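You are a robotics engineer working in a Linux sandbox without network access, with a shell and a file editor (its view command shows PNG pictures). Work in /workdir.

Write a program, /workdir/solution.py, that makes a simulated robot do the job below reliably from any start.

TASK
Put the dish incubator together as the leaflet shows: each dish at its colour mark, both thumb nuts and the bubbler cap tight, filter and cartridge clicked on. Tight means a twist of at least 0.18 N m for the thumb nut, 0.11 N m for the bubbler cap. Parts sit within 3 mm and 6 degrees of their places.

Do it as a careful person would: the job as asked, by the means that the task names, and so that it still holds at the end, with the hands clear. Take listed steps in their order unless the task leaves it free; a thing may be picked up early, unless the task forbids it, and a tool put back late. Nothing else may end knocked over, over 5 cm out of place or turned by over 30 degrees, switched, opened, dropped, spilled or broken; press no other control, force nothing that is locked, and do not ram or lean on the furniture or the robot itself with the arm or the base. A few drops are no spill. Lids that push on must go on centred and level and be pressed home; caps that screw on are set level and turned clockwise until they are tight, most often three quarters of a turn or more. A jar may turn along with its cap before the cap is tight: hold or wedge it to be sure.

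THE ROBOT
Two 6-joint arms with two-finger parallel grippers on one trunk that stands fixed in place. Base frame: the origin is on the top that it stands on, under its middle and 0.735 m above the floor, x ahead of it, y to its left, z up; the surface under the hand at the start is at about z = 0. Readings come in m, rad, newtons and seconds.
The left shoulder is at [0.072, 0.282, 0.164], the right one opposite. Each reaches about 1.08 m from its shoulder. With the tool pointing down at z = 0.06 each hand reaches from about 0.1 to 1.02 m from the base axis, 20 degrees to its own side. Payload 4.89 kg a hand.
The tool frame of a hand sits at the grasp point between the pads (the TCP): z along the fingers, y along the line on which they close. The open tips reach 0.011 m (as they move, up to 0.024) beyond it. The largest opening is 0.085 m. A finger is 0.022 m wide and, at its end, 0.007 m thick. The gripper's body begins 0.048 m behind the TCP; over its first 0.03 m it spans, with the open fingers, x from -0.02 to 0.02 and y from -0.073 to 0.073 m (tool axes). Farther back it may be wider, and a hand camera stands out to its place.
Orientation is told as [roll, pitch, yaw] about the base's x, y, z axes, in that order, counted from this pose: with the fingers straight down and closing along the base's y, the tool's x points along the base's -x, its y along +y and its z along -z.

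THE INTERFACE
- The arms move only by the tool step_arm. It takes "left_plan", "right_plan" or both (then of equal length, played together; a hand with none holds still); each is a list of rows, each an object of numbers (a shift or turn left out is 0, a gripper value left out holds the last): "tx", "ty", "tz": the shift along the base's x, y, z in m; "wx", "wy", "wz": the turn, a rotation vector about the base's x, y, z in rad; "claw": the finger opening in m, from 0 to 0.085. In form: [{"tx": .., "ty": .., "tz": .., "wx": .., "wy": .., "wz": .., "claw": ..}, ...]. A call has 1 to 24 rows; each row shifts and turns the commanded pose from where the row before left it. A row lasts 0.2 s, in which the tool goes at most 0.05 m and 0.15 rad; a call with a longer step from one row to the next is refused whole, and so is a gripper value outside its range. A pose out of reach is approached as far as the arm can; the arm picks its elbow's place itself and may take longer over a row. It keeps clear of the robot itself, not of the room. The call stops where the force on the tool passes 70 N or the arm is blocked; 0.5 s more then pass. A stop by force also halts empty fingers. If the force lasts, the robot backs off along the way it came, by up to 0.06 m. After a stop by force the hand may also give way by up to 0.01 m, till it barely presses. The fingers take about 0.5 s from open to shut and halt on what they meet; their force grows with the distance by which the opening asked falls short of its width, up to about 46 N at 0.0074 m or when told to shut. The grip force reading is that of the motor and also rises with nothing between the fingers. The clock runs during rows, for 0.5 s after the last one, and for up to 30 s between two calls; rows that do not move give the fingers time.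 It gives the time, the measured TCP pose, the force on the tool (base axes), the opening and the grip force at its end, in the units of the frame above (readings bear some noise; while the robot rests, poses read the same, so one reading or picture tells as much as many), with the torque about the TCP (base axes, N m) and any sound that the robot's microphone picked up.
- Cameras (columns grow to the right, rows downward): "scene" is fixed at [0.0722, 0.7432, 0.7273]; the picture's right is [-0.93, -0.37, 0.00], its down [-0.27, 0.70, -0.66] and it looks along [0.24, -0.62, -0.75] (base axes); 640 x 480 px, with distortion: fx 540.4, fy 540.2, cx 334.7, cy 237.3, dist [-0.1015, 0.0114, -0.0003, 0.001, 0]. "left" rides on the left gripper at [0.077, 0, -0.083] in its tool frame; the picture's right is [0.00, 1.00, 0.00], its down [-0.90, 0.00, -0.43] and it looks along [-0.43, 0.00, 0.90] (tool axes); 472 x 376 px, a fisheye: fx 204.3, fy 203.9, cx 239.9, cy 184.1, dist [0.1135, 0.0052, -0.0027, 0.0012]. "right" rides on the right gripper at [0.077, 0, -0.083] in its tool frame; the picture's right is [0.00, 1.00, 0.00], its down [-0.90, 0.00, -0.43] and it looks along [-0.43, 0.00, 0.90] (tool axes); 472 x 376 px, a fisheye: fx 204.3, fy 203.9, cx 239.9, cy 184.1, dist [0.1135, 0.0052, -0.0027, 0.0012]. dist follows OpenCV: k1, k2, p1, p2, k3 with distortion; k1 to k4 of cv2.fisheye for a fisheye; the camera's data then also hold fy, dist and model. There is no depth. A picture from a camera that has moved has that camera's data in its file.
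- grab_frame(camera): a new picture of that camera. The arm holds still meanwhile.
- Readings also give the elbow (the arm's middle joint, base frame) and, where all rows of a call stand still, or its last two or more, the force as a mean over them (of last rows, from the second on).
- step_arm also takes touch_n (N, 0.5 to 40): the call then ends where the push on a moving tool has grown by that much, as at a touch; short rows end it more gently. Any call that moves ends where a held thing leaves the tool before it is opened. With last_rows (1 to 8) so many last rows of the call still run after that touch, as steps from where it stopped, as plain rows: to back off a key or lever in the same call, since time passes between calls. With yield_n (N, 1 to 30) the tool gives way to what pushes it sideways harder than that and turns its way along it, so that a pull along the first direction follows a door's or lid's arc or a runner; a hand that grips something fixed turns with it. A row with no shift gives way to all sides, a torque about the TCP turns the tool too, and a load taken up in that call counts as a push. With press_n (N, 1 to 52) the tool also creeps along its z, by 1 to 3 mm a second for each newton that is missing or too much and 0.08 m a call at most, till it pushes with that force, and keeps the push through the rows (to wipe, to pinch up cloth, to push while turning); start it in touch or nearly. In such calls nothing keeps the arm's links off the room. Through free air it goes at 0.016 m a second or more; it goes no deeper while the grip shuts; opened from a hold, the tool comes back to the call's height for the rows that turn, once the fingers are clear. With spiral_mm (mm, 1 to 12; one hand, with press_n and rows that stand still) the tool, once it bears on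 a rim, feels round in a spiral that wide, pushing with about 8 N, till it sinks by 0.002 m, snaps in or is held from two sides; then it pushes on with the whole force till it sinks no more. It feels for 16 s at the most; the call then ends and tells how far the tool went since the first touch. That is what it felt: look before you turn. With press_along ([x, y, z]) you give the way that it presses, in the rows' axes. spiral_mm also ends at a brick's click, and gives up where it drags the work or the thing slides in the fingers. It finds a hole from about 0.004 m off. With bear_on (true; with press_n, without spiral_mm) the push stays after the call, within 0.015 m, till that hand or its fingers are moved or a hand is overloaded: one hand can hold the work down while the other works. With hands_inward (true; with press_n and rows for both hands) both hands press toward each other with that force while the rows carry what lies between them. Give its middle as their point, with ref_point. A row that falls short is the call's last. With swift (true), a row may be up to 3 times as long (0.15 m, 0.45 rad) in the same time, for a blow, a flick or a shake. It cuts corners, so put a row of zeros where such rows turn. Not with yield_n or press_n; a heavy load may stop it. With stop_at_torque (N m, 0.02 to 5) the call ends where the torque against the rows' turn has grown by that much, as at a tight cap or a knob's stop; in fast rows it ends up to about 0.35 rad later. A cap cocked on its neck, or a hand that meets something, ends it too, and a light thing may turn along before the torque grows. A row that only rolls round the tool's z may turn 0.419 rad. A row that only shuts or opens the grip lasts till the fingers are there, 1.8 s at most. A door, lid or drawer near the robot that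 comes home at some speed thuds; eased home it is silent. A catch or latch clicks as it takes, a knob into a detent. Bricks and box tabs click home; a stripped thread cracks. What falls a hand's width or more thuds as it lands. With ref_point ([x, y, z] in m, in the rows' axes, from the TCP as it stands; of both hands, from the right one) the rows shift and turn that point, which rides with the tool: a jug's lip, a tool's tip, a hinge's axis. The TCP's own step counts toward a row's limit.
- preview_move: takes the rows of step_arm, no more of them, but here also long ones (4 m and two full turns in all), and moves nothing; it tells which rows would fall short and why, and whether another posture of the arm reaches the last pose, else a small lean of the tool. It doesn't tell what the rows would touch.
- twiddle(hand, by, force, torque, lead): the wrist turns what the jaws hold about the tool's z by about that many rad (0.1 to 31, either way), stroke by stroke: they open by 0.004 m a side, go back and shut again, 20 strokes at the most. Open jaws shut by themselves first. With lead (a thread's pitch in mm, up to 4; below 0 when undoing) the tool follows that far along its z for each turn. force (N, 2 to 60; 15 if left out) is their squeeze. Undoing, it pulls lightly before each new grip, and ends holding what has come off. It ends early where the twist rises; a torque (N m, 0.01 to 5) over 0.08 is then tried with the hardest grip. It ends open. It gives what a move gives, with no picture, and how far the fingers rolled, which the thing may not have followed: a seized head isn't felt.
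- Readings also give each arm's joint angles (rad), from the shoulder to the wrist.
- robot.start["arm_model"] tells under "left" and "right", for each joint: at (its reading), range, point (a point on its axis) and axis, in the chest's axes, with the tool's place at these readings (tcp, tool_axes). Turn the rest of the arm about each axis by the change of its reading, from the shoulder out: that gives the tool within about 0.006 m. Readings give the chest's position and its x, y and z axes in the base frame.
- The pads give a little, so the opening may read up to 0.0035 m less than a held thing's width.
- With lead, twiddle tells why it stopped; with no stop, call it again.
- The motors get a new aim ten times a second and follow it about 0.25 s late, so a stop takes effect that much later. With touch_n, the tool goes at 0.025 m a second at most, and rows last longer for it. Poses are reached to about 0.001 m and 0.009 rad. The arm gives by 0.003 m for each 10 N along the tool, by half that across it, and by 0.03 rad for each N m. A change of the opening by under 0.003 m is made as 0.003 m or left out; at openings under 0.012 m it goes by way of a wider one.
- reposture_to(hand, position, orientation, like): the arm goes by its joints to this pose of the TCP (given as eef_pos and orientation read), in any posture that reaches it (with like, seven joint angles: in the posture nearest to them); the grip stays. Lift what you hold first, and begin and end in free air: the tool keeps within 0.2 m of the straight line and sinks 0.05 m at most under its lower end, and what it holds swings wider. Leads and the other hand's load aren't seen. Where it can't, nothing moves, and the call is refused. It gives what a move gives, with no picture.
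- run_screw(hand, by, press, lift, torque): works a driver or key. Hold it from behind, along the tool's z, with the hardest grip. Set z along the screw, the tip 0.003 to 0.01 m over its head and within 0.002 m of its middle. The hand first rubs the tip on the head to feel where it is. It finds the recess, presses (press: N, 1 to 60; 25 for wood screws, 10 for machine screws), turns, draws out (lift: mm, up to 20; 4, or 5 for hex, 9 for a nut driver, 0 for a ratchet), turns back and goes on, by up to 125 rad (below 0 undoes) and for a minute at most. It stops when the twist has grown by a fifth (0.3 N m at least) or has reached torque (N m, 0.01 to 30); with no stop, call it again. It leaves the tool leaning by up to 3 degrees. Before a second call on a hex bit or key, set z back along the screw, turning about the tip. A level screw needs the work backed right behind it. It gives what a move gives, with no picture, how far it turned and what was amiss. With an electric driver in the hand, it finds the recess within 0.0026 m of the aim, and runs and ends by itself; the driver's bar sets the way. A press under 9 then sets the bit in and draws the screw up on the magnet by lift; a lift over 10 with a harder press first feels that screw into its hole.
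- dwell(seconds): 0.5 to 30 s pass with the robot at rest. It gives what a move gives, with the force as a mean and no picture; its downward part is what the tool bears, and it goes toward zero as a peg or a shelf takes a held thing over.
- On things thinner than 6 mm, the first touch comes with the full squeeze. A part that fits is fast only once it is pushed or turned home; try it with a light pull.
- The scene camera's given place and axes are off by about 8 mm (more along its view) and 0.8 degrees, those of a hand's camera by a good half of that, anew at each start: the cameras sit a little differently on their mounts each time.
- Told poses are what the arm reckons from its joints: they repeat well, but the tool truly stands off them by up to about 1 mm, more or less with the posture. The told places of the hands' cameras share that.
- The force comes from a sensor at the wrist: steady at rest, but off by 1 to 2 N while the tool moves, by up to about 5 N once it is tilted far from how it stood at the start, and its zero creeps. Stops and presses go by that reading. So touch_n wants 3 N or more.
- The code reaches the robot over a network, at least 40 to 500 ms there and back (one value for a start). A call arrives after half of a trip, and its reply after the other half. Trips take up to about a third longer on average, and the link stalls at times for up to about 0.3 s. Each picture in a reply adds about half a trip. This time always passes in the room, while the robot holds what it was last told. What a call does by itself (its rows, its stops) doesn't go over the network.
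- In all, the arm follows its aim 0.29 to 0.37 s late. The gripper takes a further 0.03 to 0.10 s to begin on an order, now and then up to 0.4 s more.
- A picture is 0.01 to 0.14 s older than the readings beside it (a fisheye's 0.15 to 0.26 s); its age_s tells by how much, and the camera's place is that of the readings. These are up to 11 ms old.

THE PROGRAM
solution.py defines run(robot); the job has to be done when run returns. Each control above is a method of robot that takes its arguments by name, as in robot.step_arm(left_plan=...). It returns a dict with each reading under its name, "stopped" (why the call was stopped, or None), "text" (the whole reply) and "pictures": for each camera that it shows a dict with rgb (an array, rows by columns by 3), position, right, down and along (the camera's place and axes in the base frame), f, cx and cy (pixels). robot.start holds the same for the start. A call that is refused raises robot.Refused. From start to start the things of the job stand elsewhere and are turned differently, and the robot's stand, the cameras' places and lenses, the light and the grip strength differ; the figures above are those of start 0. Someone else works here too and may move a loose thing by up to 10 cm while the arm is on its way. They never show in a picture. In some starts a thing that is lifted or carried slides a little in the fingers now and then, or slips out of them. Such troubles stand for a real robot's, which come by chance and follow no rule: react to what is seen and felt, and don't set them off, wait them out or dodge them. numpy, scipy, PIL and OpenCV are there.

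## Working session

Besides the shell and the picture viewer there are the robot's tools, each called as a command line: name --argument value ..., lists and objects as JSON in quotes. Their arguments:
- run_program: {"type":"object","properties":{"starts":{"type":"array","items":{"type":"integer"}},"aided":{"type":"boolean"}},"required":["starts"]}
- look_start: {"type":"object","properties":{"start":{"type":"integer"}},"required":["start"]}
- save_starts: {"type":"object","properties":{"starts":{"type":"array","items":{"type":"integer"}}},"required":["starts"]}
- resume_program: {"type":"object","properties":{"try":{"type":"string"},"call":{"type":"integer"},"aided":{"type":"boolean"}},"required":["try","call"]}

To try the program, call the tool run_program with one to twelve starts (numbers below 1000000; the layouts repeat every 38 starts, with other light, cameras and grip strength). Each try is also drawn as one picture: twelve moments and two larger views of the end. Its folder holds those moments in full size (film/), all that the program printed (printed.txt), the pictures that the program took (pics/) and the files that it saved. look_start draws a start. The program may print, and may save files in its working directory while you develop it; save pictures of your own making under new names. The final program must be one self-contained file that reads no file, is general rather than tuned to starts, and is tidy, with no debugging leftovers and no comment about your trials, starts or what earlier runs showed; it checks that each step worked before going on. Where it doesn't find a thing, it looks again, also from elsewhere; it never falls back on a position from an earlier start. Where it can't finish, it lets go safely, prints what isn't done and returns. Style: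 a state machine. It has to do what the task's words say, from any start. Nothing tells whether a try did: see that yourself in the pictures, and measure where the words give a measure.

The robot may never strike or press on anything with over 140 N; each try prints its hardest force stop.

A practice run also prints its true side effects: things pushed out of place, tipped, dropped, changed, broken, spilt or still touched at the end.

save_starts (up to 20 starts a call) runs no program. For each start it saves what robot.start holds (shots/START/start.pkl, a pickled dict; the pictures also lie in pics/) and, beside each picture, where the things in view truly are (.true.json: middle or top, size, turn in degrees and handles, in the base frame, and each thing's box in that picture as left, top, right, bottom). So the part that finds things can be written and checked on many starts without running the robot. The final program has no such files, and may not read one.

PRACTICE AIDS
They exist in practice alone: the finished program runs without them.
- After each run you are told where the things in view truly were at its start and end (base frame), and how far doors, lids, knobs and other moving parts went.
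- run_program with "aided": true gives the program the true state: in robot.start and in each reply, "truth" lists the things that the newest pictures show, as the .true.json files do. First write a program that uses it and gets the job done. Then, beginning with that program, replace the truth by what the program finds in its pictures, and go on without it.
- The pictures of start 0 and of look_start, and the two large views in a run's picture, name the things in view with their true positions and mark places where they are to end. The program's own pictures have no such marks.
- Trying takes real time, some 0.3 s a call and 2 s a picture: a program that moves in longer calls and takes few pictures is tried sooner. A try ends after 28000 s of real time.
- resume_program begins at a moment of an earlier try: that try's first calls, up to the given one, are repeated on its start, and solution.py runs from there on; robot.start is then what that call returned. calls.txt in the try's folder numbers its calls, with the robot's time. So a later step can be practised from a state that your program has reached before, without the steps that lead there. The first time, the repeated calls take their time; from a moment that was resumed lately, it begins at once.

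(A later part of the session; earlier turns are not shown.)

```bash
cd /workdir && cat src/p4*.py src/p5*.py
```

```text
# ---------------------------------------------------------------- the arms

MOST_ROWS = 24
HOVER = 0.06


class Trouble(Exception):
    """A step did not go as it should; it may be tried again."""


def beads(start, end, radius, count):
    """A link as a row of spheres: x, y, z and radius."""
    return np.c_[np.linspace(start, end, count), np.full(count, radius)]


def gap_between(first, second):
    return (length(first[:, None, :3] - second[None, :, :3]) - first[:, 3:] - second[:, 3]).min()


def line(start, goal, step=0.045):
    """Poses one row apart on the straight way from start to goal, without start."""
    shift, swing = goal[:3, 3] - start[:3, 3], rotvec(goal[:3, :3] @ start[:3, :3].T)
    count = int(max(length(shift) / step, length(swing) / 0.14)) + 1
    return [rigid(start[:3, 3] + share * shift, turn(share * swing) @ start[:3, :3])
            for share in np.arange(1, count + 1) / count]


def rows_through(poses):
    steps = [np.r_[after[:3, 3] - before[:3, 3], rotvec(after[:3, :3] @ before[:3, :3].T)]
             for before, after in zip(poses, poses[1:])]
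    return [dict(zip(("tx", "ty", "tz", "wx", "wy", "wz"), step.tolist())) for step in steps]


class Link:
    """The robot and its latest readings."""

    def __init__(self, robot):
        self.robot, self.reading, self.sounds = robot, dict(robot.start), ""

    def call(self, control, **arguments):
        try:
            reply = getattr(self.robot, control)(**arguments)
        except self.robot.Refused as refusal:
            raise Trouble(f"{control} was refused: {refusal}") from refusal
        self.reading.update(reply)
        self.sounds += str(reply.get("heard", ""))
        return reply


class Arm:
    """One arm: its geometry, its readings and its moves."""

    UPPER, FORE, SIDESTEP, WRIST, HAND = 0.425, 0.392, 0.134, 0.1, 0.242
    ROLL_LIMIT, ELBOW_ROOM, GIVE = 2.85, 0.31, 0.3 * MM

    def __init__(self, link, side):
        self.link, self.side = link, side
        self.mirror = -1 if side == "left" else 1
        self.shoulder = np.add(link.robot.start["arm_model"][side]["point"][0], link.reading["chest position"])
        self.camera = Camera()
        self.rest = rigid(self.shoulder + (0.27, 0.2 * self.mirror, 0.456), DOWN)

    @property
    def pose(self):
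        rotation = Rotation.from_euler("xyz", self.read("orientation")).as_matrix()
        return rigid(self.read("eef_pos"), rotation @ DOWN)

    @property
    def opening(self):
        return float(self.read("grip_width"))

    def read(self, name):
        return np.array(self.link.reading[f"{self.side}_{name}"])

    def pan(self, tool):
        """The direction of the arm's plane."""
        wrist = tool[:3, 3] - self.HAND * tool[:3, 2] - self.shoulder
        offset = np.arcsin(min(1, self.SIDESTEP / length(wrist[:2])))
        return np.arctan2(wrist[1], wrist[0]) - self.mirror * offset

    def links(self, tool):
        """Spheres that cover the arm's inner and outer links, and the room left to its limits."""
        pan, along = self.pan(tool), tool[:3, 2]
        out = np.array([np.cos(pan), np.sin(pan), 0])
        across = np.cross(Z, out)
        inward = self.mirror * across
        wrist = tool[:3, 3] - self.HAND * along
        offset = np.cross(along, across)
        knuckle = wrist - self.WRIST * unit(offset)
        span = np.array([(knuckle - self.shoulder) @ out, knuckle[2] - self.shoulder[2]])
        reach = length(span)
        cosine = (self.UPPER ** 2 + reach ** 2 - self.FORE ** 2) / (2 * self.UPPER * reach)
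        rise = np.arctan2(span[1], span[0]) + np.arccos(np.clip(cosine, -1, 1))
        elbow = self.shoulder + self.UPPER * (np.cos(rise) * out + np.sin(rise) * Z)
        step = self.SIDESTEP * inward
        inner = np.vstack([beads(self.shoulder * (1, 1, 0), self.shoulder, 0.065, 4),
                           beads(self.shoulder, self.shoulder + 1.1 * step, 0.06, 4),
                           beads(self.shoulder + step, elbow + step, 0.052, 11)])
        outer = np.vstack([beads(elbow + step, elbow, 0.065, 3), beads(elbow, knuckle - step, 0.048, 10),
                           beads(knuckle - step, knuckle - step / 2, 0.066, 2), beads(knuckle, wrist, 0.052, 3),
                           beads(wrist - 0.015 * along, wrist + 0.12 * along, 0.044, 4)])
        roll = angle_between(tool[:3, 0], -unit(offset))
        room = min(reach - 0.157, 0.8 - reach, span[0] - 0.02, length(offset) - 0.4, (self.ROLL_LIMIT - roll) / 4,
                   (0.75 - unit(offset)[2]) / 4)
        return inner, outer, room

    def sweep(self, start, goal, elbow_room=ELBOW_ROOM):
        """A way across that stays clear of the arm's own foot and keeps the wrist's roll in range."""
        def angles(tool):
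            yaw, lean = yaw_and_lean(tool)
            return np.r_[self.pan(tool) + wrap(yaw - self.pan(tool)), lean]

        def pushed_out(position):
            offset = (position - self.shoulder) * (1, 1, 0)
            return position + unit(offset) * max(0, elbow_room - length(offset))

        first, last = angles(start), angles(goal)
        here, there = pushed_out(start[:3, 3]), pushed_out(goal[:3, 3])
        count = int(max(length(there - here) / 0.04, length(last - first) / 0.13)) + 1
        corners = [start]
        for share in np.arange(count + 1) / count:
            between = first + share * (last - first)
            corners.append(rigid(pushed_out(here + share * (there - here)), attitude(between[0], between[1:])))
        corners.append(goal)
        return [pose for before, after in zip(corners, corners[1:]) if not np.allclose(before, after)
                for pose in line(before, after)]

    def reaches(self, way):
        """Ask the robot whether it can follow this way."""
        poses = [self.pose, *way]
        picks = np.unique(np.linspace(0, len(way), MOST_ROWS + 1).round().astype(int))
        reply = self.link.call("preview_move", **{self.side + "_plan": rows_through([poses[i] for i in picks])})
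        return "fall short" not in reply["text"]

    def step(self, rows, **options):
        """Play rows. Returns why they were stopped, if they were."""
        for first in range(0, len(rows), MOST_ROWS):
            plan = {self.side + "_plan": rows[first:first + MOST_ROWS]}
            stopped = self.link.call("step_arm", **plan, **options)["stopped"]
            if stopped:
                return stopped
        return None

    def follow(self, way):
        """Go through free air, and make sure that the way's end was reached."""
        goal = way[-1]
        for _ in range(3):
            stopped = self.step(rows_through([self.pose, *way]) + [{}])
            miss = length(self.pose[:3, 3] - goal[:3, 3])
            if stopped or miss > 20 * MM:
                break
            if miss < 1.5 * MM:
                return
            way = line(self.pose, goal)
        if stopped or miss > 4 * MM:
            raise Trouble(f"the {self.side} hand did not get where it was sent: {stopped or 'out of reach'}")

    def move(self, goal, step=0.045):
        self.follow(line(self.pose, goal, step))

    def shift_to(self, position):
        self.move(rigid(position, self.pose[:3, :3]))

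    def feel(self, goal, force=4, step=1.2 * MM):
        """Creep toward goal. Returns whether something was touched on the way."""
        return self.step(rows_through([self.pose, *line(self.pose, goal, step)]), touch_n=force) is not None

    def lower(self, goal):
        """Come down between things, and stop at any touch."""
        if self.feel(goal, 6, 4 * MM):
            raise Trouble(f"the {self.side} hand met something on its way down")

    def rise(self, height=HOVER):
        self.move(shifted(self.pose, height * Z), 0.025)

    def press(self, force, rows, **options):
        self.step([{}] * rows, press_n=force, press_along=[0, 0, -1], **options)

    def ease_off(self):
        """Take away the push that a press leaves behind."""
        push = self.read("contact_force")[2]
        if push > 6:
            self.feel(shifted(self.pose, push * self.GIVE * Z), step=0.5 * MM)

    def set_fingers(self, opening):
        if abs(opening - self.opening) > 1.5 * MM:
            self.step([{"claw": float(np.clip(opening, 0, WIDE_OPEN))}, {}, {}])

    def holds(self, handle):
        return abs(self.opening - handle.width) < 2.5 * MM

    def picture(self, other):
        picture = self.link.call("grab_frame", camera=self.side)["pictures"][self.side]
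        body = np.vstack([self.links(self.pose)[0], *other.links(other.pose)[:2]])
        return View(picture, self.camera, self.pose, self.opening, body)


# ---------------------------------------------------------------- the bench, ways over it and grasps

CRUISE = 0.09
LEAST_GAP, ROOMY = 1 * MM, 2.2 * MM
LEANS = np.array([0, 15, 30, 45, 60, 75, 90]) * DEG


def on_table(point):
    return point[0] > 0.15


def distance_to(view, part, pose):
    return length(view.eye - carry(pose, part.shown[0].centre))


class Item:
    """A part of the kit where it was last seen, and the view that showed it there."""

    def __init__(self, part, pose, view=None):
        self.part, self.pose, self.view = part, pose, view
        self.distance = distance_to(view, part, pose) if view else np.inf
        self.seated = False

    @property
    def key(self):
        """The middle of the solid that it is known by."""
        return carry(self.pose, self.part.shown[0].centre)


@dataclass
class Stance:
    """Where the hand stands to take or leave an item, and how much room it has there."""

    cost: float
    gap: float
    opening: float
    tool: np.ndarray


@dataclass
class Grasp:
    """How an arm takes an item and sets it down. hold is the item's pose in the tool's frame."""

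    arm: Arm
    item: Item
    handle: Handle
    hold: np.ndarray
    pick: Stance = None
    place: Stance = None
    aside: bool = False


class World:
    """All that the arms have to keep clear of."""

    def __init__(self, arms):
        self.arms, self.items = arms, []
        self.base = self.bench = None
        self.leaflet_shift = 0.0

    def other(self, arm):
        return self.arms[1 - self.arms.index(arm)]

    def on_base(self, place, height=0.0, yaw=0.0):
        """A pose on the incubator, from a place in mm."""
        return self.base @ rigid((place[0] * MM, place[1] * MM, height), turn(yaw * Z))

    def missing(self):
        """The parts of the kit whose places are not known."""
        parts = list(KIT)
        for item in self.items:
            parts.remove(item.part)
        return parts

    def loose(self, part):
        return [item for item in self.items if item.part is part and not item.seated]

    def tops(self):
        """The level faces that something may rest on, the highest first: height, solid and pose."""
        faces = [(item.part.solids[-1], item.pose) for item in self.items if item.seated and item.part.sides == 2]
        faces += [(HOUSING, self.base), (BOARD, self.bench), (TABLE, self.bench)]
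        tops = [(carry(pose, solid.centre)[2] + solid.half[2], solid, pose) for solid, pose in faces]
        return sorted(tops, key=lambda top: -top[0])

    def floor(self, point):
        """The height of the face under this point."""
        return next((height for height, solid, pose in self.tops()
                     if solid.distance(carry(inverse(pose), (*point[:2], height - MM))) <= 6 * MM), 0)

    def obstacles(self, without=None):
        fixed = [(BASE, self.base), *((thing, self.bench) for thing in (BENCH, *FIXTURES))]
        return fixed + [(item.part, item.pose) for item in self.items if item is not without]

    @property
    def leaflet(self):
        return self.bench @ shifted(LEAFLET_POSE, self.leaflet_shift * Y)

    def surroundings(self):
        return [(LEAFLET, self.leaflet), (WALLS, self.bench), (MAST, np.eye(4))]

    @staticmethod
    def gaps(points, obstacles, radius=0.0, far=0.06):
        """For each obstacle, its distance from the nearest point, up to far."""
        found = np.full(len(obstacles), far)
        radius = np.broadcast_to(radius, len(points))
        for index, (thing, pose) in enumerate(obstacles):
            offset = points - carry(pose, thing.middle)
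            near = np.einsum("ij,ij->i", offset, offset) < (thing.bound + radius + far) ** 2
            if near.any():
                found[index] = min(far, (thing.distance(carry(inverse(pose), points[near])) - radius[near]).min())
        return found

    def arm_room(self, arm, tool, hand):
        """Room, less a margin, from the arm's limits, from itself, the resting arm and the surroundings."""
        inner, outer, room = arm.links(tool)
        if room < 0:
            return room
        hand = np.c_[hand[::5], np.zeros(len(hand[::5]))]
        other = self.other(arm)
        other_hand = beads(other.rest[:3, 3], carry(other.rest, (0.03, 0, -0.1)), 0.08, 2)
        moving = np.vstack([hand, outer])
        return min(room, gap_between(hand, inner) - 0.03,
                   gap_between(moving, np.vstack([*other.links(other.rest)[:2], other_hand])) - 0.012,
                   self.gaps(moving[:, :3], self.surroundings(), moving[:, 3]).min() - 0.012,
                   self.gaps(outer[:, :3], self.obstacles(), outer[:, 3]).min() - 0.015)

    def is_free(self, arm, tool, opening, load=None, margin=0.02):
        """Whether the hand, and what it carries, is well clear of everything at this pose."""
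        points = carry(tool, hand_points(round(opening, 3)))
        if load:
            points = np.vstack([points, carry(tool @ load.hold, load.item.part.skin)])
        clear = points[:, 2].min() > CRUISE and self.gaps(points, self.obstacles(load and load.item)).min() > margin
        return clear and self.arm_room(arm, tool, points) >= 0

    def route(self, arm, start, goal, opening, load=None):
        """The lowest free way that goes straight up, across and straight down; None without one."""
        for height in np.arange(0.11, 0.42, 0.03):
            above = [rigid((*pose[:2, 3], np.clip(pose[2, 3], height, max(height, 0.3))), pose[:3, :3])
                     for pose in (start, goal)]
            across = [above[0], *arm.sweep(*above)]
            if all(self.is_free(arm, tool, opening, load) for tool in across[::-1]):
                return line(start, above[0]) + across[1:] + line(above[1], goal)
        return None

    def vantage(self, arm, point, yaws, heights):
        """A way to a pose at which the arm's camera is over this point; None without one."""
        for height, yaw in itertools.product(heights, yaws):
            axes = attitude(yaw)
            tool = rigid((*(point - 0.75 * axes @ LENS)[:2], height), axes)
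            way = self.is_free(arm, tool, WIDE_OPEN) and self.route(arm, arm.pose, tool, WIDE_OPEN)
            if way:
                return way
        return None

    def stance(self, grasp, gripping):
        """How the hand stands round its item at this pose, with the best opening; None without room."""
        arm, width, tool = grasp.arm, grasp.handle.width, gripping @ inverse(grasp.hold)
        shut, others = carry(tool, hand_points(width)), self.obstacles(grasp.item)
        if arm.links(tool)[2] < 0 or self.gaps(shut, others, far=0.01).min() < LEAST_GAP:
            return None
        room = min(self.arm_room(arm, shifted(tool, rise * Z), shut + rise * Z) for rise in (0, HOVER, 2 * HOVER))
        if room < 0:
            return None
        roll = abs(wrap(yaw_and_lean(tool)[0] - arm.pan(tool)))
        awkward, options = 0.3 * np.exp(-room / 0.01) + 0.03 * roll + abs(tool[2, 1]), []
        for play in (10 * MM, 6.5 * MM, 4 * MM):
            opening = round(min(width + 2 * play, WIDE_OPEN), 3)
            points = carry(tool, hand_points(opening))
            points = points[points[:, 2] < 0.17]
            column = np.vstack([points + rise * Z for rise in (0, 0.012, 0.025, 0.045)])
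            gaps = self.gaps(column, [*others, (grasp.item.part, gripping)], far=0.02)
            if gaps.min() > LEAST_GAP:
                options.append(Stance(np.exp(-gaps / (4 * MM)).sum() + awkward, gaps.min(), opening, tool))
            if gaps[:-1].min() > 2 * MM + play:
                break
        return min(options, key=lambda option: option.cost, default=None)

    def best_stance(self, grasp, pose, most_lean=78 * DEG):
        """Of the turns about the item's axis that look alike, the one at which the hand stands best."""
        count, options = grasp.item.part.sides or 18, []
        if count > 4 and tilt(pose) > 10 * DEG:
            pose = rigid(pose[:3, 3], level_across(pose[:3, 2]))
        for angle in np.arange(count) * 2 * np.pi / count:
            gripping = pose @ rigid(rotation=turn(angle * Z))
            tool = gripping @ inverse(grasp.hold)
            if abs(tool[2, 1]) < 0.3 and angle_between(tool[:3, 2], -Z) < most_lean:
                options.append(self.stance(grasp, gripping))
        return min(filter(None, options), key=lambda option: option.cost, default=None)

    def picks(self, item, handle, arms, size, slide):
        """The grasps by which the item can be lifted, with the hand leaning off its axis by this much."""
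        for arm, lean in itertools.product(arms, {size, -size}):
            grasp = Grasp(arm, item, handle, handle.hold(lean, tilt(item.pose), slide))
            grasp.pick = self.best_stance(grasp, item.pose, 53 * DEG)
            if grasp.pick:
                yield grasp

    def grasps(self, item, goal, arms):
        """Ways to take the item and set it upright at goal: the roomy and upright ones first."""
        def cost(grasp):
            return grasp.pick.cost + grasp.place.cost + 0.3 * arms.index(grasp.arm)

        tipped, tight = tilt(item.pose), []
        slides = (0, 2 * MM) if tipped < 30 * DEG else (0, 5 * MM, 9 * MM, -5 * MM)
        for slide, size in itertools.product(slides, sorted(LEANS, key=lambda size: max(size, abs(tipped - size)))):
            found = []
            for grasp in self.picks(item, item.part.handle, arms, size, slide):
                grasp.place = self.best_stance(grasp, goal)
                if grasp.place:
                    (found if min(grasp.pick.gap, grasp.place.gap) > ROOMY else tight).append(grasp)
            yield from sorted(found, key=cost)
        yield from sorted(tight, key=cost)

    def detours(self, item, goal, arms):
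        """Ways to move the item to a free spot; with a goal, to one from which it can be taken there."""
        tipped = tilt(item.pose)
        picks = [grasp for handle in item.part.handles(tipped) for size, slide in handle.variants(tipped)
                 for grasp in self.picks(item, handle, arms, size, slide)]
        picks.sort(key=lambda grasp: (grasp.pick.gap < ROOMY, grasp.pick.cost + 2 * grasp.pick.tool[2, 2]))
        return self.asides(item, picks[:8], goal) if picks else ()

    def asides(self, item, picks, goal):
        """These grasps, each time with a free spot as the place."""
        lies, near = item.pose, item.key if goal is None else (item.key + goal[:3, 3]) / 2
        for spot in itertools.islice(self.spots(item, near), 120):
            for grasp in picks:
                grasp.place, grasp.aside = self.best_stance(grasp, spot, 62 * DEG), True
                if grasp.place:
                    item.pose = spot
                    onward = goal is None or any(each.pick.gap > ROOMY for each in self.grasps(item, goal, self.arms))
                    item.pose = lies
                    if onward:
                        yield grasp
                    break

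    def clearings(self, item, goal, arms):
        """Ways to move a loose neighbour that keeps the hands off the item."""
        items = self.items
        for other in items:
            if other is not item and not other.seated and length(other.key - item.key) < 0.16:
                self.items = [each for each in items if each is not other]
                helps = any(self.grasps(item, goal, arms))
                self.items = items
                if helps:
                    yield from self.detours(other, None, arms)

    def ways(self, items, goal, arms):
        """All grasps that get one of these items nearer to goal, the direct ones first."""
        for plan, item in itertools.product((self.grasps, self.detours, self.clearings), items):
            yield from plan(item, goal, arms)

    def spots(self, item, near):
        """Poses in which the item could rest, clear of all else, on the board or the table."""
        part, others = item.part, self.obstacles(item)[:1] + self.obstacles(item)[2:] + self.surroundings()
        yaws = () if part is CAP else (0, 90) if part.sides == 2 else (0,)
        rotations = [self.base[:3, :3] @ turn(yaw * DEG * Z) for yaw in yaws]
        if part is CAP or (part.spares and tilt(item.pose) > 30 * DEG):
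            rotations += [turn(yaw * DEG * Z) @ turn(90 * DEG * X) for yaw in range(0, 360, 45)]
        grid = itertools.product(np.arange(-200, 201, 40) * MM, np.arange(-480, 481, 40) * MM, [0])
        for point in sorted(carry(self.bench, list(grid)), key=lambda point: length(point - near)):
            for rotation in rotations:
                skin = (part.skin - part.middle) @ rotation.T + point
                floors = {self.floor(corner) for corner in skin[::9] + 0.5 * (skin[::9] - point)}
                if len(floors) == 1 and on_table(point) and length((point - item.key)[:2]) > 0.05:
                    rise = (max(floors) - skin[:, 2].min()) * Z
                    if self.gaps(skin + rise, others).min() > 0.035:
                        yield rigid(point + rise - rotation @ part.middle, rotation)
```

```bash
cd /workdir && cat src/p2*.py; cat log.py lg.sh rv.py ed.py build.sh
```

```text
class Thing:
    """Solids that belong together, in a frame at the middle of their underside."""

    def __init__(self, solids):
        self.solids = solids
        self.middle = np.mean([solid.centre for solid in solids], axis=0)
        self.bound = max(length(np.abs(solid.centre - self.middle) + solid.half) for solid in solids)

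    def distance(self, points):
        return np.min([solid.distance(points) for solid in self.solids], axis=0)


class Handle:
    """Where a part is taken, given in mm.

    width: its size between the fingers. height: where they take it when it stands, and bite: how
    far their tips go past that. lying: the height at which they take it when it lies, if it can.
    """

    def __init__(self, width, height, bite, lying=0, fragile=False):
        self.width, self.height, self.bite, self.lying = width * MM, height * MM, bite * MM, lying * MM
        self.shut = self.width - 4 * MM if fragile else 0.0

    def hold(self, lean=0.0, tipped=0.0, slide=0.0):
        """The part's pose in the frame of a tool that takes it across its x, leaning off its axis."""
        if tipped < 30 * DEG:
            height, bite, slant = self.height, self.bite, abs(lean)
        else:
            height, bite, slant = self.lying or self.height, max(self.width / 2 - 3 * MM, 8 * MM), abs(tipped - abs(lean))
        depth = min((bite - PAD_HALF_WIDTH * np.sin(slant)) / np.cos(slant), 14 * MM)
        axes = turn(lean * X) @ np.array([Y, X, -Z]).T
        return inverse(rigid((height + slide) * Z + (depth - tip_reach(self.width)) * axes[:, 2], axes))

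    def variants(self, tipped):
        """The leans and slides at which a part that is tipped by this angle may be lifted."""
        if tipped < 30 * DEG:
            return itertools.product(np.arange(0, 46, 15) * DEG, (0, 2 * MM))
        return itertools.product(tipped + np.arange(-45, 46, 15) * DEG, (0, 5 * MM, -5 * MM))


class Ends(Handle):
    """The two ends of a lying part, as a handle."""

    def __init__(self, width, bite):
        super().__init__(width, width / 2, bite)

    def hold(self, lean=0.0, tipped=0.0, slide=0.0):
        way = np.copysign(1, lean)
        return inverse(rigid(self.height * Z + (self.bite - tip_reach(self.width)) * Y, np.array([-way * X, way * Z, Y]).T))

    def variants(self, tipped):
        return [(90 * DEG, 0)]


class Part(Thing):
    """A loose part of the kit. Its first solid is the one that is looked for in pictures.

    sides: how many turns about its axis look alike (0: round). heart: the paint at its middle.
    spares: further handles, by which it can be moved while it lies.
    """

    def __init__(self, name, solids, handle, sides=0, unseen=(), heart=None, spares=()):
        super().__init__([*solids, *unseen])
        self.name, self.shown, self.handle, self.spares, self.sides = name, solids, handle, spares, sides
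        self.heart, self.can_lie = heart or solids[0].paint, handle.lying > 0
        self.skins = [solid.skin(max(4 * MM, solid.half.max() / 6)) for solid in self.solids]
        self.skin = np.vstack([points for points, _ in self.skins])

    def handles(self, tipped):
        return [self.handle, *self.spares] if tipped > 30 * DEG else [self.handle]

    def likest(self, pose, model):
        """Of the poses in which the part looks as it does at pose, the nearest to model."""
        between = inverse(pose) @ model
        twist = np.arctan2(between[1, 0] - between[0, 1], between[0, 0] + between[1, 1])
        if self.sides:
            twist -= wrap(twist, 2 * np.pi / self.sides)
        return pose @ rigid(rotation=turn(twist * Z))

    def apart(self, first, second):
        """The distance and the angle between two poses of the part."""
        first, key = self.likest(first, second), self.shown[0].centre
        return length(carry(first, key) - carry(second, key)), length(rotvec(first[:3, :3] @ second[:3, :3].T))


COLOURS = ("red", "green", "blue", "yellow")
PLATE = Part("dish plate", [Solid("yellow", (28, 52), 0, 13, holes=[(18.6, 26, 1), (18.6, -26, 1)])],
             Handle(56, 7, 4.5), sides=2)
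DISHES = {colour: Part(colour + " dish", [Solid(colour, 18, 7, 14, holes=[(11, 0, 1)])],
                       Handle(37, 10.5, 4, fragile=True), unseen=[Solid("glass", 17.5, 0, 7)], heart="glass")
          for colour in COLOURS}
COVER = Part("cover", [Solid("blue", (5.2, 25.2), 38, 57.6)],
             Handle(12, 49, 6.5), sides=2, unseen=[Solid("glass", (62, 81), 0, 38)])
NUT = Part("thumb nut", [Solid("black", 12.7, 4, 14, holes=[(3, 0, 1)], sheen=0.26), Solid("black", 7, 0, 4)],
           Handle(25.4, 9, 5, lying=8))
BOTTLE = Part("bottle", [Solid("white", 12, 54, 68, holes=[(8, 0, 1)]), Solid("glass", (17.1, 17.1), 35, 53.5),
                         Solid("water", (17.1, 17.1), 0, 35)],
              Handle(34, 42, 10, lying=38), sides=4, spares=[Handle(34, 18, 10), Ends(68, 11)])
CAP = Part("bubbler cap", [Solid("blue", 17, 35, 53), Solid("white", 4, 53, 63), Solid("white", 2.8, 0, 35)],
           Handle(34, 44, 7, lying=44), spares=[Handle(5.6, 19, 8), Ends(63, 11)])
FILTER = Part("gas filter", [Solid("yellow", 15, 12, 20), Solid("white", 3, 20, 32)],
              Handle(30, 16, 6, lying=16), unseen=[Solid("white", 7, 0, 12)])
CARTRIDGE = Part("cartridge", [Solid("black", 12.9, 12, 50), Solid("green", 12.8, 50, 58),
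                               Solid("white", 13, 0, 12, holes=[(4.3, 0, -1)])],
                 Handle(26, 45, 12, lying=41), spares=[Handle(26, 20, 12), Ends(58, 9)])
KIT = [PLATE, PLATE, *DISHES.values(), COVER, NUT, NUT, BOTTLE, CAP, FILTER, CARTRIDGE]

# The incubator's frame lies on its top face: x toward the leaflet, y to the left. Sizes in mm.
BOARD_TOP, BASE_TOP = 8 * MM, 48 * MM
PLATE_PLACES = [(0, 93), (0, 7)]
MARK_PLACES = [(69, 93), (69, 7), (-69, 93), (-69, 7)]
STUD_PLACES = [(44, 50), (-44, 50)]
SOCKET_PLACE, NIPPLE_PLACE, HOLDER_PLACE = (30, -92), (-40, -100), (132, -322)
WELL_OFFSET, WELL_FLOOR = 26, 9
MAT = Solid("mat", (63.9, 82.9), -0.02, 0, (0, 50))
RING = Solid("white", 13.6, -0.02, 0, NIPPLE_PLACE)
BOARD = Solid("board", (155, 380), -48, -40, (72, -2))
HOUSING = Solid("white", (76, 140), -40, -0.1, (0, -2))
HOLDER = Solid("white", 16, -40, -2, HOLDER_PLACE, holes=[(4, 0, 1)])
SOCKET = Solid("white", (22.5, 22.5), 0, 18, SOCKET_PLACE)
STUDS = [Solid("white", 3, 0, 54, place) for place in STUD_PLACES]
PINS = [Solid("white", 4, -40, -31, place) for place in [(100, -257), (33, -324), (-33, -324)]]
TABLE = Solid("white", (2000, 2000), -148, -48)
BENCH = Thing([TABLE, BOARD])
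WALLS = Thing([Solid("white", (50, 2000), -50, 1500, (505, 0)), Solid("white", (2000, 50), -50, 1500, (0, -720))])
BASE = Thing([HOUSING, SOCKET, *STUDS, Solid("white", 4, 0, 10, NIPPLE_PLACE)])
FIXTURES = [Thing([HOLDER]), Thing(PINS)]
LEAFLET = Thing([Solid("white", (30, 212), 0, 300, (30, 0))])
LEAFLET_POSE = rigid((245 * MM, 0, -BASE_TOP), turn(27 * DEG * Y))
MAST = Thing([Solid("black", 60, 0, 220)])


# ---------------------------------------------------------------- the hand

WIDE_OPEN = 0.085
DOWN = np.diag([-1.0, 1.0, -1.0])
LENS = np.array([0.077, 0, -0.083])
PAD_HALF_WIDTH = 11 * MM
WRIST_SOLIDS = [Solid("hand", 39, -145, -85), Solid("hand", (19, 18), -113, -76, (82, 0)),
                Solid("hand", (20, 8), -122, -96, (52, 0)), Solid("hand", (15, 20), -114, -76, (-44, 0))]


def tip_reach(opening):
    """How far the finger tips stand beyond the TCP."""
    return np.sqrt(0.0575 ** 2 - (opening / 2 - 0.0056) ** 2) - 0.033


def finger_solids(opening):
    half, tip = opening / 2 / MM, tip_reach(opening) / MM
    solids = [Solid("hand", (20, max(63, half + 31)), -100, min(-48, tip - 62))]
    for side in (-1, 1):
        solids += [Solid("hand", (11.5, 4), tip - 40, tip, (0, side * (half + 4))),
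                   Solid("hand", (14, 9), tip - 48, tip - 36, (0, side * (half + 9))),
                   Solid("hand", (19, 16), tip - 64, tip - 45, (0, side * (half + 15)))]
    return solids


@functools.lru_cache(maxsize=None)
def hand_points(opening):
    """Points on the hand's surface, in the tool's frame."""
    solids = finger_solids(opening) + WRIST_SOLIDS
    points = [solid.skin(np.clip(solid.half.min(), 6 * MM, 12 * MM))[0] for solid in solids]
    corners = np.array(list(itertools.product((-1, 1), repeat=3)))
    return np.vstack(points + [solid.centre + corners * solid.half for solid in solids if not solid.round])


def attitude(yaw, lean=np.zeros(3)):
    """The tool pointing down, turned by yaw and then leaned by a level rotation vector."""
    return turn(lean) @ turn(yaw * Z) @ DOWN


def yaw_and_lean(tool):
    lean = shortest_turn(-Z, tool[:3, 2])
    return heading(turn(-lean) @ tool[:3, :3] @ DOWN), lean


# ======== dev logging only
import pickle, time, re
np.set_printoptions(precision=1, suppress=True, linewidth=200)
NAMES={'dish plate':PLATE,'chamber cover':COVER,'thumb nut':NUT,'humidifier bottle':BOTTLE,'bubbler cap':CAP,'gas filter':FILTER,'carbon cartridge':CARTRIDGE,**{c+' culture dish':DISHES[c] for c in COLOURS}}
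_print=print; _log=open('log.txt','w')
def print(*a):
    _print(*a,file=_log,flush=True)
    if re.match(r'[a-z ]+: |Not|All|real|FINAL',str(a[0])) and not str(a[0]).startswith(' '): _print(*a)
class D: n=0; truth=None; job=None; calls=0; state=''; saved=0; t0=time.time()
MOST_TROUBLES=5
def save_state(j):
    w=j.world; its=w.items
    pickle.dump(dict(calls=D.calls,n=D.n,base=w.base,bench=w.bench,shift=w.leaflet_shift,marks=j.eyes.marks,arm=j.arm.side,
        cams=[(a.camera.error,a.camera.white) for a in j.arms],model=j.link.robot.start['arm_model'],
        items=[(i.part.name,i.pose,i.seated) for i in its],steps=[(its.index(s.item) if s.item else None,s.done,s.turns) for s in j.steps]),open('s%03d.pkl'%D.calls,'wb'))
def vs_truth(part,pose):
    best=None
    for t in D.truth or []:
        if NAMES.get(t['name']) is part:
            d=carry(pose,Z*t['size'][2]/2)-np.array(t['centre'])
            if best is None or length(d)<length(best[0]): best=(d,t)
    if best is None: return '-'
    d,t=best
    yaw=wrap(heading(pose)-t['yaw']*DEG,np.pi/2)/DEG if part.sides and t['tilt']<45 else 0
    return 'err%s tilt %d/%d yaw %.0f'%(d/MM,round(tilt(pose)/DEG),t['tilt'],yaw)
def base_vs_truth(w):
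    for t in D.truth or []:
        if 'base' in t['name']: return 'base%s'%((carry(w.base,(0,-.002,0))-t['centre'])[:2]/MM)
    return ''
_call=Link.call
def call(self,control,**a):
    r=_call(self,control,**a); D.calls+=1
    if control=='grab_frame':
        D.truth=r.get('truth')
    elif control!='preview_move':
        extra=[re.sub('; the commanded pose.*','',l)[:150] for l in r['text'].split('\n') if not l.startswith(('left','right','chest','t:','truth','hardest','stops so','strokes','head pan'))]
        extra=[l for l in extra if 'changed by as much' not in l]
        if extra: print('     .',control,extra,'z %.1f'%(D.job.arm.pose[2,3]/MM))
    return r
Link.call=call
_pic=Arm.picture
def picture(self,other):
    v=_pic(self,other); j=D.job; w=j.world; v.n=D.n
    pic=dict(v.picture); pic['rgb']=cv2.imencode('.png',pic['rgb'])[1]
    parts=[*dict.fromkeys(KIT)]
    pickle.dump(dict(pic=pic,truth=D.truth,tool=v.tool,opening=self.opening,side=self.side,label=D.state,body=v.body,error=self.camera.error,white=self.camera.white,
        base=w.base,bench=w.bench,shift=w.leaflet_shift,marks=j.eyes.marks,items=[(i.part.name,i.pose,i.seated,i.distance,getattr(i.view,'n',None)) for i in w.items],
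        part=j.step and j.step.part.name,hold=j.grasp and j.grasp.hold),open('v%03d.pkl'%D.n,'wb')); D.n+=1
    return v
Arm.picture=picture
def logged(name):
    f=getattr(Job,name)
    def g(self):
        D.job=self; D.state=name; t=time.process_time(); n=D.n
        if name=='choose' and D.calls!=D.saved: D.saved=D.calls; save_state(self)
        try: return f(self)
        finally:
            s,gr,x=self.step,self.grasp,''
            if name=='survey': x='missing %s %s cam %s'%([p.name for p in self.world.missing()],self.eyes.marks,[(a.camera.error[:3]/MM) for a in self.arms])
            if name=='plan' and gr: x='%s lean %.0f/%.0f gap %.1f/%.1f aside %s'%(gr.arm.side,*(length(yaw_and_lean(p.tool)[1])/DEG for p in (gr.pick,gr.place)),gr.pick.gap/MM,gr.place.gap/MM,gr.aside)
            if name=='approach': x=vs_truth(s.part,gr.item.pose)
            if name=='grip': x='w %.1f'%(gr.arm.opening/MM)
            if name=='deliver': x='hold %s %s'%(vs_truth(s.part,gr.arm.pose@gr.hold),base_vs_truth(self.world))
            if name!='choose': print('%-8s %-11s c%d v%d t%.0f r%.0f cpu%.1f'%(name,s and s.part.name,D.calls,n,self.link.reading['t'],time.time()-D.t0,time.process_time()-t),x)
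    setattr(Job,name,g)
for _n in 'survey choose seek inspect plan approach grip deliver seat put_aside check screw click recover give_up finish'.split(): logged(_n)
_st=Eyes.settle
def settle(self,item,view,sigma,*a):
    p=item.pose; q,m=self.judge(item.part,p,[view],self.screens(item),sigma); r=_st(self,item,view,sigma,*a)
    print('     settle %s m %.2f d%s a%.1f'%(item.part.name,m,(q-p)[:3,3]/MM,item.part.apart(q,p)[1]/DEG),vs_truth(item.part,q),base_vs_truth(self.world)); return r
Eyes.settle=settle
_feel=Arm.feel
def feel(self,goal,force=4,step=1.2*MM):
    r=_feel(self,goal,force,step)
    if D.state=='seat' and force==4: print('     feel',r,(self.pose-D.job.grasp.place.tool)[:3,3]/MM,'F',self.read('contact_force'))
    return r
Arm.feel=feel
_run=run
def run(robot):
    t=time.time(); _run(robot); verdict(); print('real %.0f s, calls %d, pictures %d'%(time.time()-t,D.calls,D.n))
def verdict():
    j=D.job; T=[]
    if D.truth is None: return
    for side in ('left','right','scene'): T+=j.link.call('grab_frame',camera=side)['truth']
    b=[t for t in T if t['name']=='incubator base']
    if not b: return
    R=turn(Z*(b[0]['yaw']+90)*DEG); R=turn(Z*heading(j.world.base)); p=np.array(b[0]['centre'])+R@(0,.002,0); p[2]=.048; j.world.base=rigid(p,R); out=[]
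    for s in j.steps:
        D.truth=T; r=vs_truth(s.part,s.nominal(j.world)); print('     final',s.part.name,r)
        v=[float(x) for x in re.findall(r'-?[0-9.]+',r)] if r!='-' else [99]*6
        if length(np.array(v[:3]))>2.2 or v[4]>2 or abs(v[5])>3: out.append((s.part.name,r))
    print('FINAL off:',out)
#!/bin/bash
# lg.sh RUN FROMPATTERN [N]
sed -n "/$2/,\$p" /workdir/runs/$1*/log.txt | sed -E 's/ +/ /g; s/ cpu0\.[0-9]//; s/ yaw 0//; s/the (left|right) tool went since the first touch/went/; s/fingers rolled/rolled/' | head -${3:-200} | cut -c1-${4:-200}
from dev import *
exec(open('/workdir/truthworld.py').read())
np.set_printoptions(precision=1,suppress=True,linewidth=200)
BYNAME={p.name:p for p in KIT}
def rd(r): return glob.glob('/workdir/runs/%s*'%r)[0] if not r.startswith('/') else r
def getview(r,n):
    x=pickle.load(open(rd(r)+'/v%03d.pkl'%n,'rb')); pic=dict(x['pic']); pic['rgb']=cv2.imdecode(pic['rgb'],1)
    c=Camera(); c.error=x['error']; c.white=x['white']; v=View(pic,c,x['tool'],x['opening'],x['body']); v.x=x; v.n=n; v.truth=x['truth']; v.label=x['label']
    return v
def state(r,n):
    """view n and the world as it was just before it"""
    v=getview(r,n); x=v.x; L=fake(0); w=World([Arm(L,'left'),Arm(L,'right')]); w.base,w.bench,w.leaflet_shift=x['base'],x['bench'],x['shift']
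    for a in w.arms: L.reading[a.side+'_eef_pos']=a.rest[:3,3]
    e=Eyes(w); e.marks=x['marks']
    for name,pose,seated,dist,vn in x['items']:
        it=Item(BYNAME[name],pose); it.seated=seated; it.distance=dist
        if vn is not None and dist<NEAR: it.view=getview(r,vn)
        w.items.append(it)
    return v,w,e
def full(v): return np.clip(225*np.maximum(v.image[:,:,::-1],0)**0.8,0,255).astype(np.uint8)[::-1,::-1].copy()
def show(r,ns,cols=3,items=True,out='/workdir/view/a.png'):
    ims=[]
    for n in ns:
        v=getview(r,n); im=cv2.resize(full(v)[::-1,::-1].copy(),None,fx=1.3,fy=1.3,interpolation=cv2.INTER_CUBIC)
        try: its=getview(r,n+1).x['items']
        except Exception: its=v.x['items']
        for name,pose,seated,dist,vn in its if items else []:
            eye=carry(inverse(pose),v.eye)
            for s in BYNAME[name].shown:
                for p in v.project(carry(pose,s.edges(eye)[::2,:3])):
                    if np.abs(p).max()<2000: cv2.circle(im,tuple(int(c) for c in (p+.5)*1.3),0,(255,0,255),-1)
        im=im[::-1,::-1].copy(); cv2.putText(im,'%d %s %s'%(n,v.label,v.x['part']),(5,20),0,.6,(0,0,255),2); ims.append(im)
    while len(ims)%cols: ims.append(ims[0]*0)
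    cv2.imwrite(out,np.vstack([np.hstack(ims[i:i+cols]) for i in range(0,len(ims),cols)]))
def vs(part,pose,T):
    best=None
    for t in T or []:
        if NAMES.get(t['name']) is part:
            d=carry(pose,Z*t['size'][2]/2)-np.array(t['centre'])
            if best is None or length(d)<length(best[0]): best=(d,t)
    if best is None: return '-'
    return 'err%s tilt %d/%d'%(best[0]/MM,round(tilt(pose)/DEG),best[1]['tilt'])
if __name__=='__main__':
    import sys; show(sys.argv[1],[int(a) for a in sys.argv[2:]],cols=min(3,len(sys.argv)-2),items=not os.environ.get('RAW'))
def sub(f,a,b,n=1):
    f='/workdir/'+f if '/' in f or f.endswith('.py') else __import__('glob').glob('/workdir/src/%s*'%f)[0]
    s=open(f).read(); assert s.count(a)>=1,(f,a); open(f,'w').write(s.replace(a,b,n))
def between(f,a,b,new):
    f=__import__('glob').glob('/workdir/src/%s*'%f)[0] if not f.endswith('.py') else '/workdir/'+f
    s=open(f).read(); i=s.index(a); j=s.index(b,i) if b else len(s); open(f,'w').write(s[:i]+new+s[j:])
#!/bin/bash
# usage: build.sh [extra dev files appended after the sources]
cd /workdir && cat src/p*.py "$@" > solution.py && python3 -m py_compile solution.py && wc -l solution.py
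```

```bash
cd /workdir && cat src/p3*.py
```

```text
# ---------------------------------------------------------------- pictures

CLEAR_PAINTS = ("glass", "water")
VIVID_PAINTS = (*COLOURS, "black")


def ramp(value, low, high):
    return np.clip((value - low) / (high - low), 0, 1)


def likeness(paint, colours, sheen=0.0):
    """How far white-balanced colours look like this paint, from 0 to 1. A sheen makes black look grey."""
    red, green, blue = np.moveaxis(colours, -1, 0)
    top, low = colours.max(-1), colours.min(-1)
    scale = top + 0.06
    if paint == "red":
        return ramp((red - np.maximum(green, blue)) / scale, 0.28, 0.42)
    if paint == "green":
        return ramp((green - np.maximum(red, blue)) / scale, 0.10, 0.22)
    if paint == "blue":
        return ramp((blue - red) / scale, 0.25, 0.40) * ramp((blue - green) / scale, 0.08, 0.18)
    if paint == "yellow":
        return ramp((np.minimum(red, green) - blue) / scale, 0.17, 0.30)
    tint = (blue - red) / scale
    if paint == "black":
        grey = ramp(top, 0.55, 0.42) * ramp((top - low) / scale, 0.13, 0.07)
        shining = ramp(top - sheen, 0.55, 0.42) * ramp((top - low) / scale, 0.07, 0.04)
        return np.maximum.reduce([ramp(top, 0.2, 0.12), grey, shining])
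    if paint == "board":
        return ramp(top, 0.2, 0.3) * ramp(tint, 0.04, 0.09)
    if paint == "mat":
        return ramp(top, 0.62, 0.45) * ramp(top - low, 0.16, 0.09)
    if paint == "white":
        return ramp(top, 0.3, 0.5) * ramp(tint, 0.12, 0.05) * ramp((top - low) / scale, 0.25, 0.15)
    least_tint = -0.02 if paint == "glass" else 0.03
    return ramp(top, 0.3, 0.5) * ramp(tint, least_tint, least_tint + 0.06) * ramp((top - low) / scale, 0.42, 0.32)


class Camera:
    """What has been learnt about a hand's camera: its mount's error and its white."""

    def __init__(self):
        self.error = np.zeros(9)  # shift, turn, then scale and centre of the lens
        self.white = None


class View:
    """One picture from a hand's camera."""

    def __init__(self, picture, camera, tool, opening, body=np.zeros((0, 4))):
        self.picture, self.camera, self.tool, self.body = picture, camera, tool, body
        axes = np.array([picture["right"], picture["down"], picture["along"]], float).T
        self.told = rigid(picture["position"], turn(rotvec(axes)))
        self.fingers = [(solid, tool) for solid in finger_solids(opening)]
        rgb = np.asarray(picture["rgb"], np.float32)
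        if camera.white is None:
            camera.white = self.bench_white(rgb)
        self.image = rgb / camera.white
        self.recalibrate()

    @staticmethod
    def bench_white(rgb):
        pixels = rgb[:len(rgb) // 2].reshape(-1, 3)
        level = pixels.min(1)
        low, high = np.percentile(level, [72, 92])
        return np.median(pixels[(level >= low) & (level <= high)], axis=0).astype(np.float32)

    def recalibrate(self):
        error, picture = self.camera.error, self.picture
        self.pose = self.told @ rigid(error[:3], turn(error[3:6]))
        self.eye = self.pose[:3, 3]
        self.focal = np.array([picture["f"], picture["fy"]]) * (1 + error[6])
        self.middle = np.array([picture["cx"], picture["cy"]]) - 0.5 + error[7:9] * picture["f"]

    def bend(self, angle):
        return angle * np.polyval([*self.picture["dist"][::-1], 1], angle ** 2)

    def project(self, points):
        local = (points - self.eye) @ self.pose[:3, :3]
        off_axis = length(local[..., :2]) + 1e-12
        bent = self.bend(np.arctan2(off_axis, local[..., 2]))
        return local[..., :2] * (bent / off_axis)[..., None] * self.focal + self.middle

    def ray(self, pixels):
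        flat = (pixels - self.middle) / self.focal
        angles = np.linspace(0, 1.4, 200)
        angle = np.interp(length(flat), self.bend(angles), angles)[..., None]
        return np.concatenate([unit(flat) * np.sin(angle), np.cos(angle)], -1) @ self.pose[:3, :3].T

    def at_height(self, pixels, height):
        rays = self.ray(pixels)
        return self.eye + rays * ((height - self.eye[2]) / np.minimum(rays[..., 2:], -0.05))

    def in_frame(self, pixels, margin=4):
        size = np.array(self.image.shape[1::-1])
        inside = ((pixels > margin) & (pixels < size - 1 - margin)).all(-1)
        return inside & (length(pixels - self.middle) < 0.51 * size[0] - margin)

    def colours(self, pixels):
        grid = pixels.reshape(len(pixels), -1, 2).astype(np.float32)
        sampled = cv2.remap(self.image, grid, None, cv2.INTER_CUBIC, borderMode=cv2.BORDER_REPLICATE)
        return sampled.reshape(*pixels.shape[:-1], 3)

    def paint_at(self, paint, points, sheen=0.0):
        return likeness(paint, self.colours(self.project(points)), sheen)

    def behind(self, points, screens):
        hidden = np.zeros(len(points), bool)
        for solid, pose in screens:
            back = inverse(pose)
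            hidden |= solid.hides(carry(back, points), carry(back, self.eye))
        return hidden

    def sees(self, points, screens=()):
        """Which points are in the picture and not behind the fingers or a screen."""
        return self.in_frame(self.project(points)) & ~self.behind(points, [*self.fingers, *screens])

    def blends(self, points, paint, screens):
        """Which points are seen against something of this paint."""
        alike = (paint, "hand", "mat") if paint == "black" else (paint,)
        backdrop = [screen for screen in [*self.fingers, *screens] if screen[0].paint in alike]
        return self.behind(2 * points - self.eye, backdrop)

    def off_sight_line(self, points, target):
        """How far points are from the line between the eye and target."""
        way, offsets = target - self.eye, points - self.eye
        return length(offsets - np.clip(offsets @ way / (way @ way), 0, 1)[..., None] * way)

    def may_matter(self, screen, part, pose):
        """Whether a screen may be in front of the part or right behind it."""
        solid, place = screen
        gap = self.off_sight_line(carry(place, solid.centre), 2 * carry(pose, part.middle) - self.eye)
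        return gap < 1.5 * part.bound + length(solid.half)

    def shows_robot_at(self, point):
        return (self.off_sight_line(self.body[:, :3], point) < self.body[:, 3]).any()


# ---------------------------------------------------------------- fitting models to pictures

PIXEL_NOISE = 0.8


class Edges:
    """A model's edge points in one view, each matched with an edge of the picture."""

    def __init__(self, solids, pose, view, reach, screens=()):
        eye = carry(inverse(pose), view.eye)
        groups = [solid.edges(eye) for solid in solids]
        owner = np.repeat(np.arange(len(solids)), [len(group) for group in groups])
        rows = np.vstack(groups)
        lifted = rows[:, :3] + 0.1 * MM * unit(eye - rows[:, :3])
        due = np.where(rows[:, 9], 0.1, np.where(rows[:, 10], 0.7, 1.0))
        for index, solid in enumerate(solids):
            if solid.paint in CLEAR_PAINTS:
                due[owner == index] *= 0.3
            else:
                due[(owner != index) & solid.hides(lifted, eye)] = 0
        seen = (due > 0) & view.sees(carry(pose, lifted), screens)
        beside = carry(pose, rows[:, :3] + 2 * MM * unit(rows[:, 6:9]))
        for index, solid in enumerate(solids):
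            outline = seen & (owner == index) & ~rows[:, 9:].any(1)
            if solid.paint in VIVID_PAINTS and outline.any():
                due[outline] *= ~view.blends(beside[outline], solid.paint, screens)
        seen &= due > 0
        self.view, self.owner, self.local = view, owner[seen], rows[seen, :3]
        self.due, self.due_hidden, self.leak = due[seen], due[~seen].sum(), 0
        self.normal, self.target, self.weight = np.zeros((0, 2)), np.zeros((0, 2)), np.zeros(0)
        if seen.any():
            self.match(solids, pose, rows[seen], reach)

    def match(self, solids, pose, rows, reach):
        """Search across each edge for the nearest step out of the solid's paint."""
        view = self.view
        pixels = view.project(carry(pose, self.local))
        tangent = unit(view.project(carry(pose, self.local + 0.1 * MM * rows[:, 3:6])) - pixels)
        outward = view.project(carry(pose, self.local + 0.1 * MM * rows[:, 6:9])) - pixels
        normal = tangent[:, ::-1] * (1, -1)
        normal *= np.sign((normal * outward).sum(1) + 1e-12)[:, None]
        pad = 4
        steps = np.arange(-round(2 * reach) - pad, round(2 * reach) + pad + 1) / 2
        line = pixels[:, None] + steps[:, None] * normal[:, None]
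        profile = sum(view.colours(line + side * tangent[:, None]) for side in (-0.8, 0, 0.8)) / 3
        slope, level = length(np.gradient(profile ** 2, axis=1)), profile.mean((1, 2))[:, None]
        like = np.zeros_like(slope)
        for index in np.unique(self.owner):
            solid, own = solids[index], self.owner == index
            sheen = np.clip(np.percentile(profile[own, 0], 75) - 0.38, 0, solid.sheen)
            like[own] = likeness(solid.paint, profile[own], sheen)
        inner, outer = like[:, :-2 * pad], like[:, 2 * pad:]
        before, peak, after = (slope[:, pad + k:slope.shape[1] - pad + k] for k in (-1, 0, 1))
        crease, hole = rows[:, 9:10] > 0, rows[:, 10:11] > 0
        vivid = np.array([solid.paint in VIVID_PAINTS for solid in solids])[self.owner, None] & ~crease & ~hole
        contrast = np.tanh(length(profile[:, :-2 * pad] - profile[:, 2 * pad:]) / (0.07 + 0.12 * level))
        merit = contrast * inner * np.where(crease, outer, 1 - np.where(vivid, 0.8, 0.4) * outer)
        self.leak = (like[:, -1:] * vivid).sum()
        merit *= (peak >= before) & (peak > after)
        steps = steps[pad:-pad]
        best = np.arange(len(rows)), (merit * np.exp(-0.5 * (steps / reach) ** 2)).argmax(1)
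        curve = np.minimum(before - 2 * peak + after, -1e-9)[best]
        offset = steps[best[1]] + np.clip(0.25 * (before - after)[best] / curve, -0.25, 0.25)
        self.normal, self.target, self.weight = normal, pixels + offset[:, None] * normal, merit[best]

    def misses(self, pose):
        """Distances in pixels from the model's edge points to their matches."""
        return ((self.view.project(carry(pose, self.local)) - self.target) * self.normal).sum(1)


def solve_step(misses, weight, offset, sigma, scale):
    """One robust Gauss-Newton step on offset, which is expected to be within sigma of zero."""
    now = misses(offset)
    slopes = np.stack([misses(offset + 1e-5 * axis) - now for axis in np.eye(len(offset))], 1) / 1e-5
    weight = weight / (1 + (now / scale) ** 2) / PIXEL_NOISE ** 2
    information = slopes.T @ (slopes * weight[:, None]) + np.diag(sigma ** -2.0)
    return offset - np.linalg.solve(information, slopes.T @ (weight * now) + offset / sigma ** 2)


def fit(solids, pose, views, sigma, reaches=(6, 4, 3, 2, 1.5, 1.5), screens=(), frame=np.eye(3)):
    """Move a model onto its edges in the views. Returns its pose and the share of edges matched.

    sigma tells how sure the given pose is: three shifts and three turns along frame's axes.
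    With nine more values, the error of the views' camera is fitted as well.
    """
    pivot, camera = carry(pose, solids[0].centre), views[0].camera
    known_error = camera.error

    def moved(offset):
        if len(offset) > 6:
            camera.error = known_error + offset[6:]
            for view in views:
                view.recalibrate()
        return rigid(pivot + frame @ offset[:3], turn(frame @ offset[3:6])) @ shifted(pose, -pivot)

    def misses(offset):
        placed = moved(offset)
        return np.concatenate([edges.misses(placed) for edges in found])

    offset = np.zeros(len(sigma))
    for reach in reaches:
        found = [Edges(solids, moved(offset), view, reach, screens) for view in views]
        weight = np.concatenate([edges.weight for edges in found])
        if len(weight) < 8:
            return pose, 0.0
        for scale in (reach / 2, reach / 4):
            offset = solve_step(misses, weight, offset, np.asarray(sigma), scale)
    due, hidden = np.concatenate([edges.due for edges in found]), sum(edges.due_hidden for edges in found)
    matched = due @ (weight * np.exp(-0.5 * (misses(offset) / PIXEL_NOISE) ** 2)) - sum(edges.leak for edges in found)
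    return moved(offset), min(matched / due.sum(), (matched + 0.4 * hidden) / (due.sum() + hidden))


def appearance(part, pose, view, screens):
    """How much of the part's near side is in sight, and how much of that has the part's paints."""
    eye, facing, seen, painted = carry(inverse(pose), view.eye), 0, 1e-9, 0
    for solid, (points, normals) in zip(part.shown, part.skins):
        points = points + 0.1 * MM * normals
        weight = np.maximum((unit(eye - points) * normals).sum(1), 0) ** 2
        for other in part.shown:
            if other is not solid:
                weight[other.hides(points, eye)] = 0
        points = carry(pose, points)
        facing += weight.sum()
        weight *= view.sees(points, screens)
        seen += weight.sum()
        painted += weight @ view.paint_at(solid.paint, points, solid.sheen)
    return seen / facing, painted / seen
```

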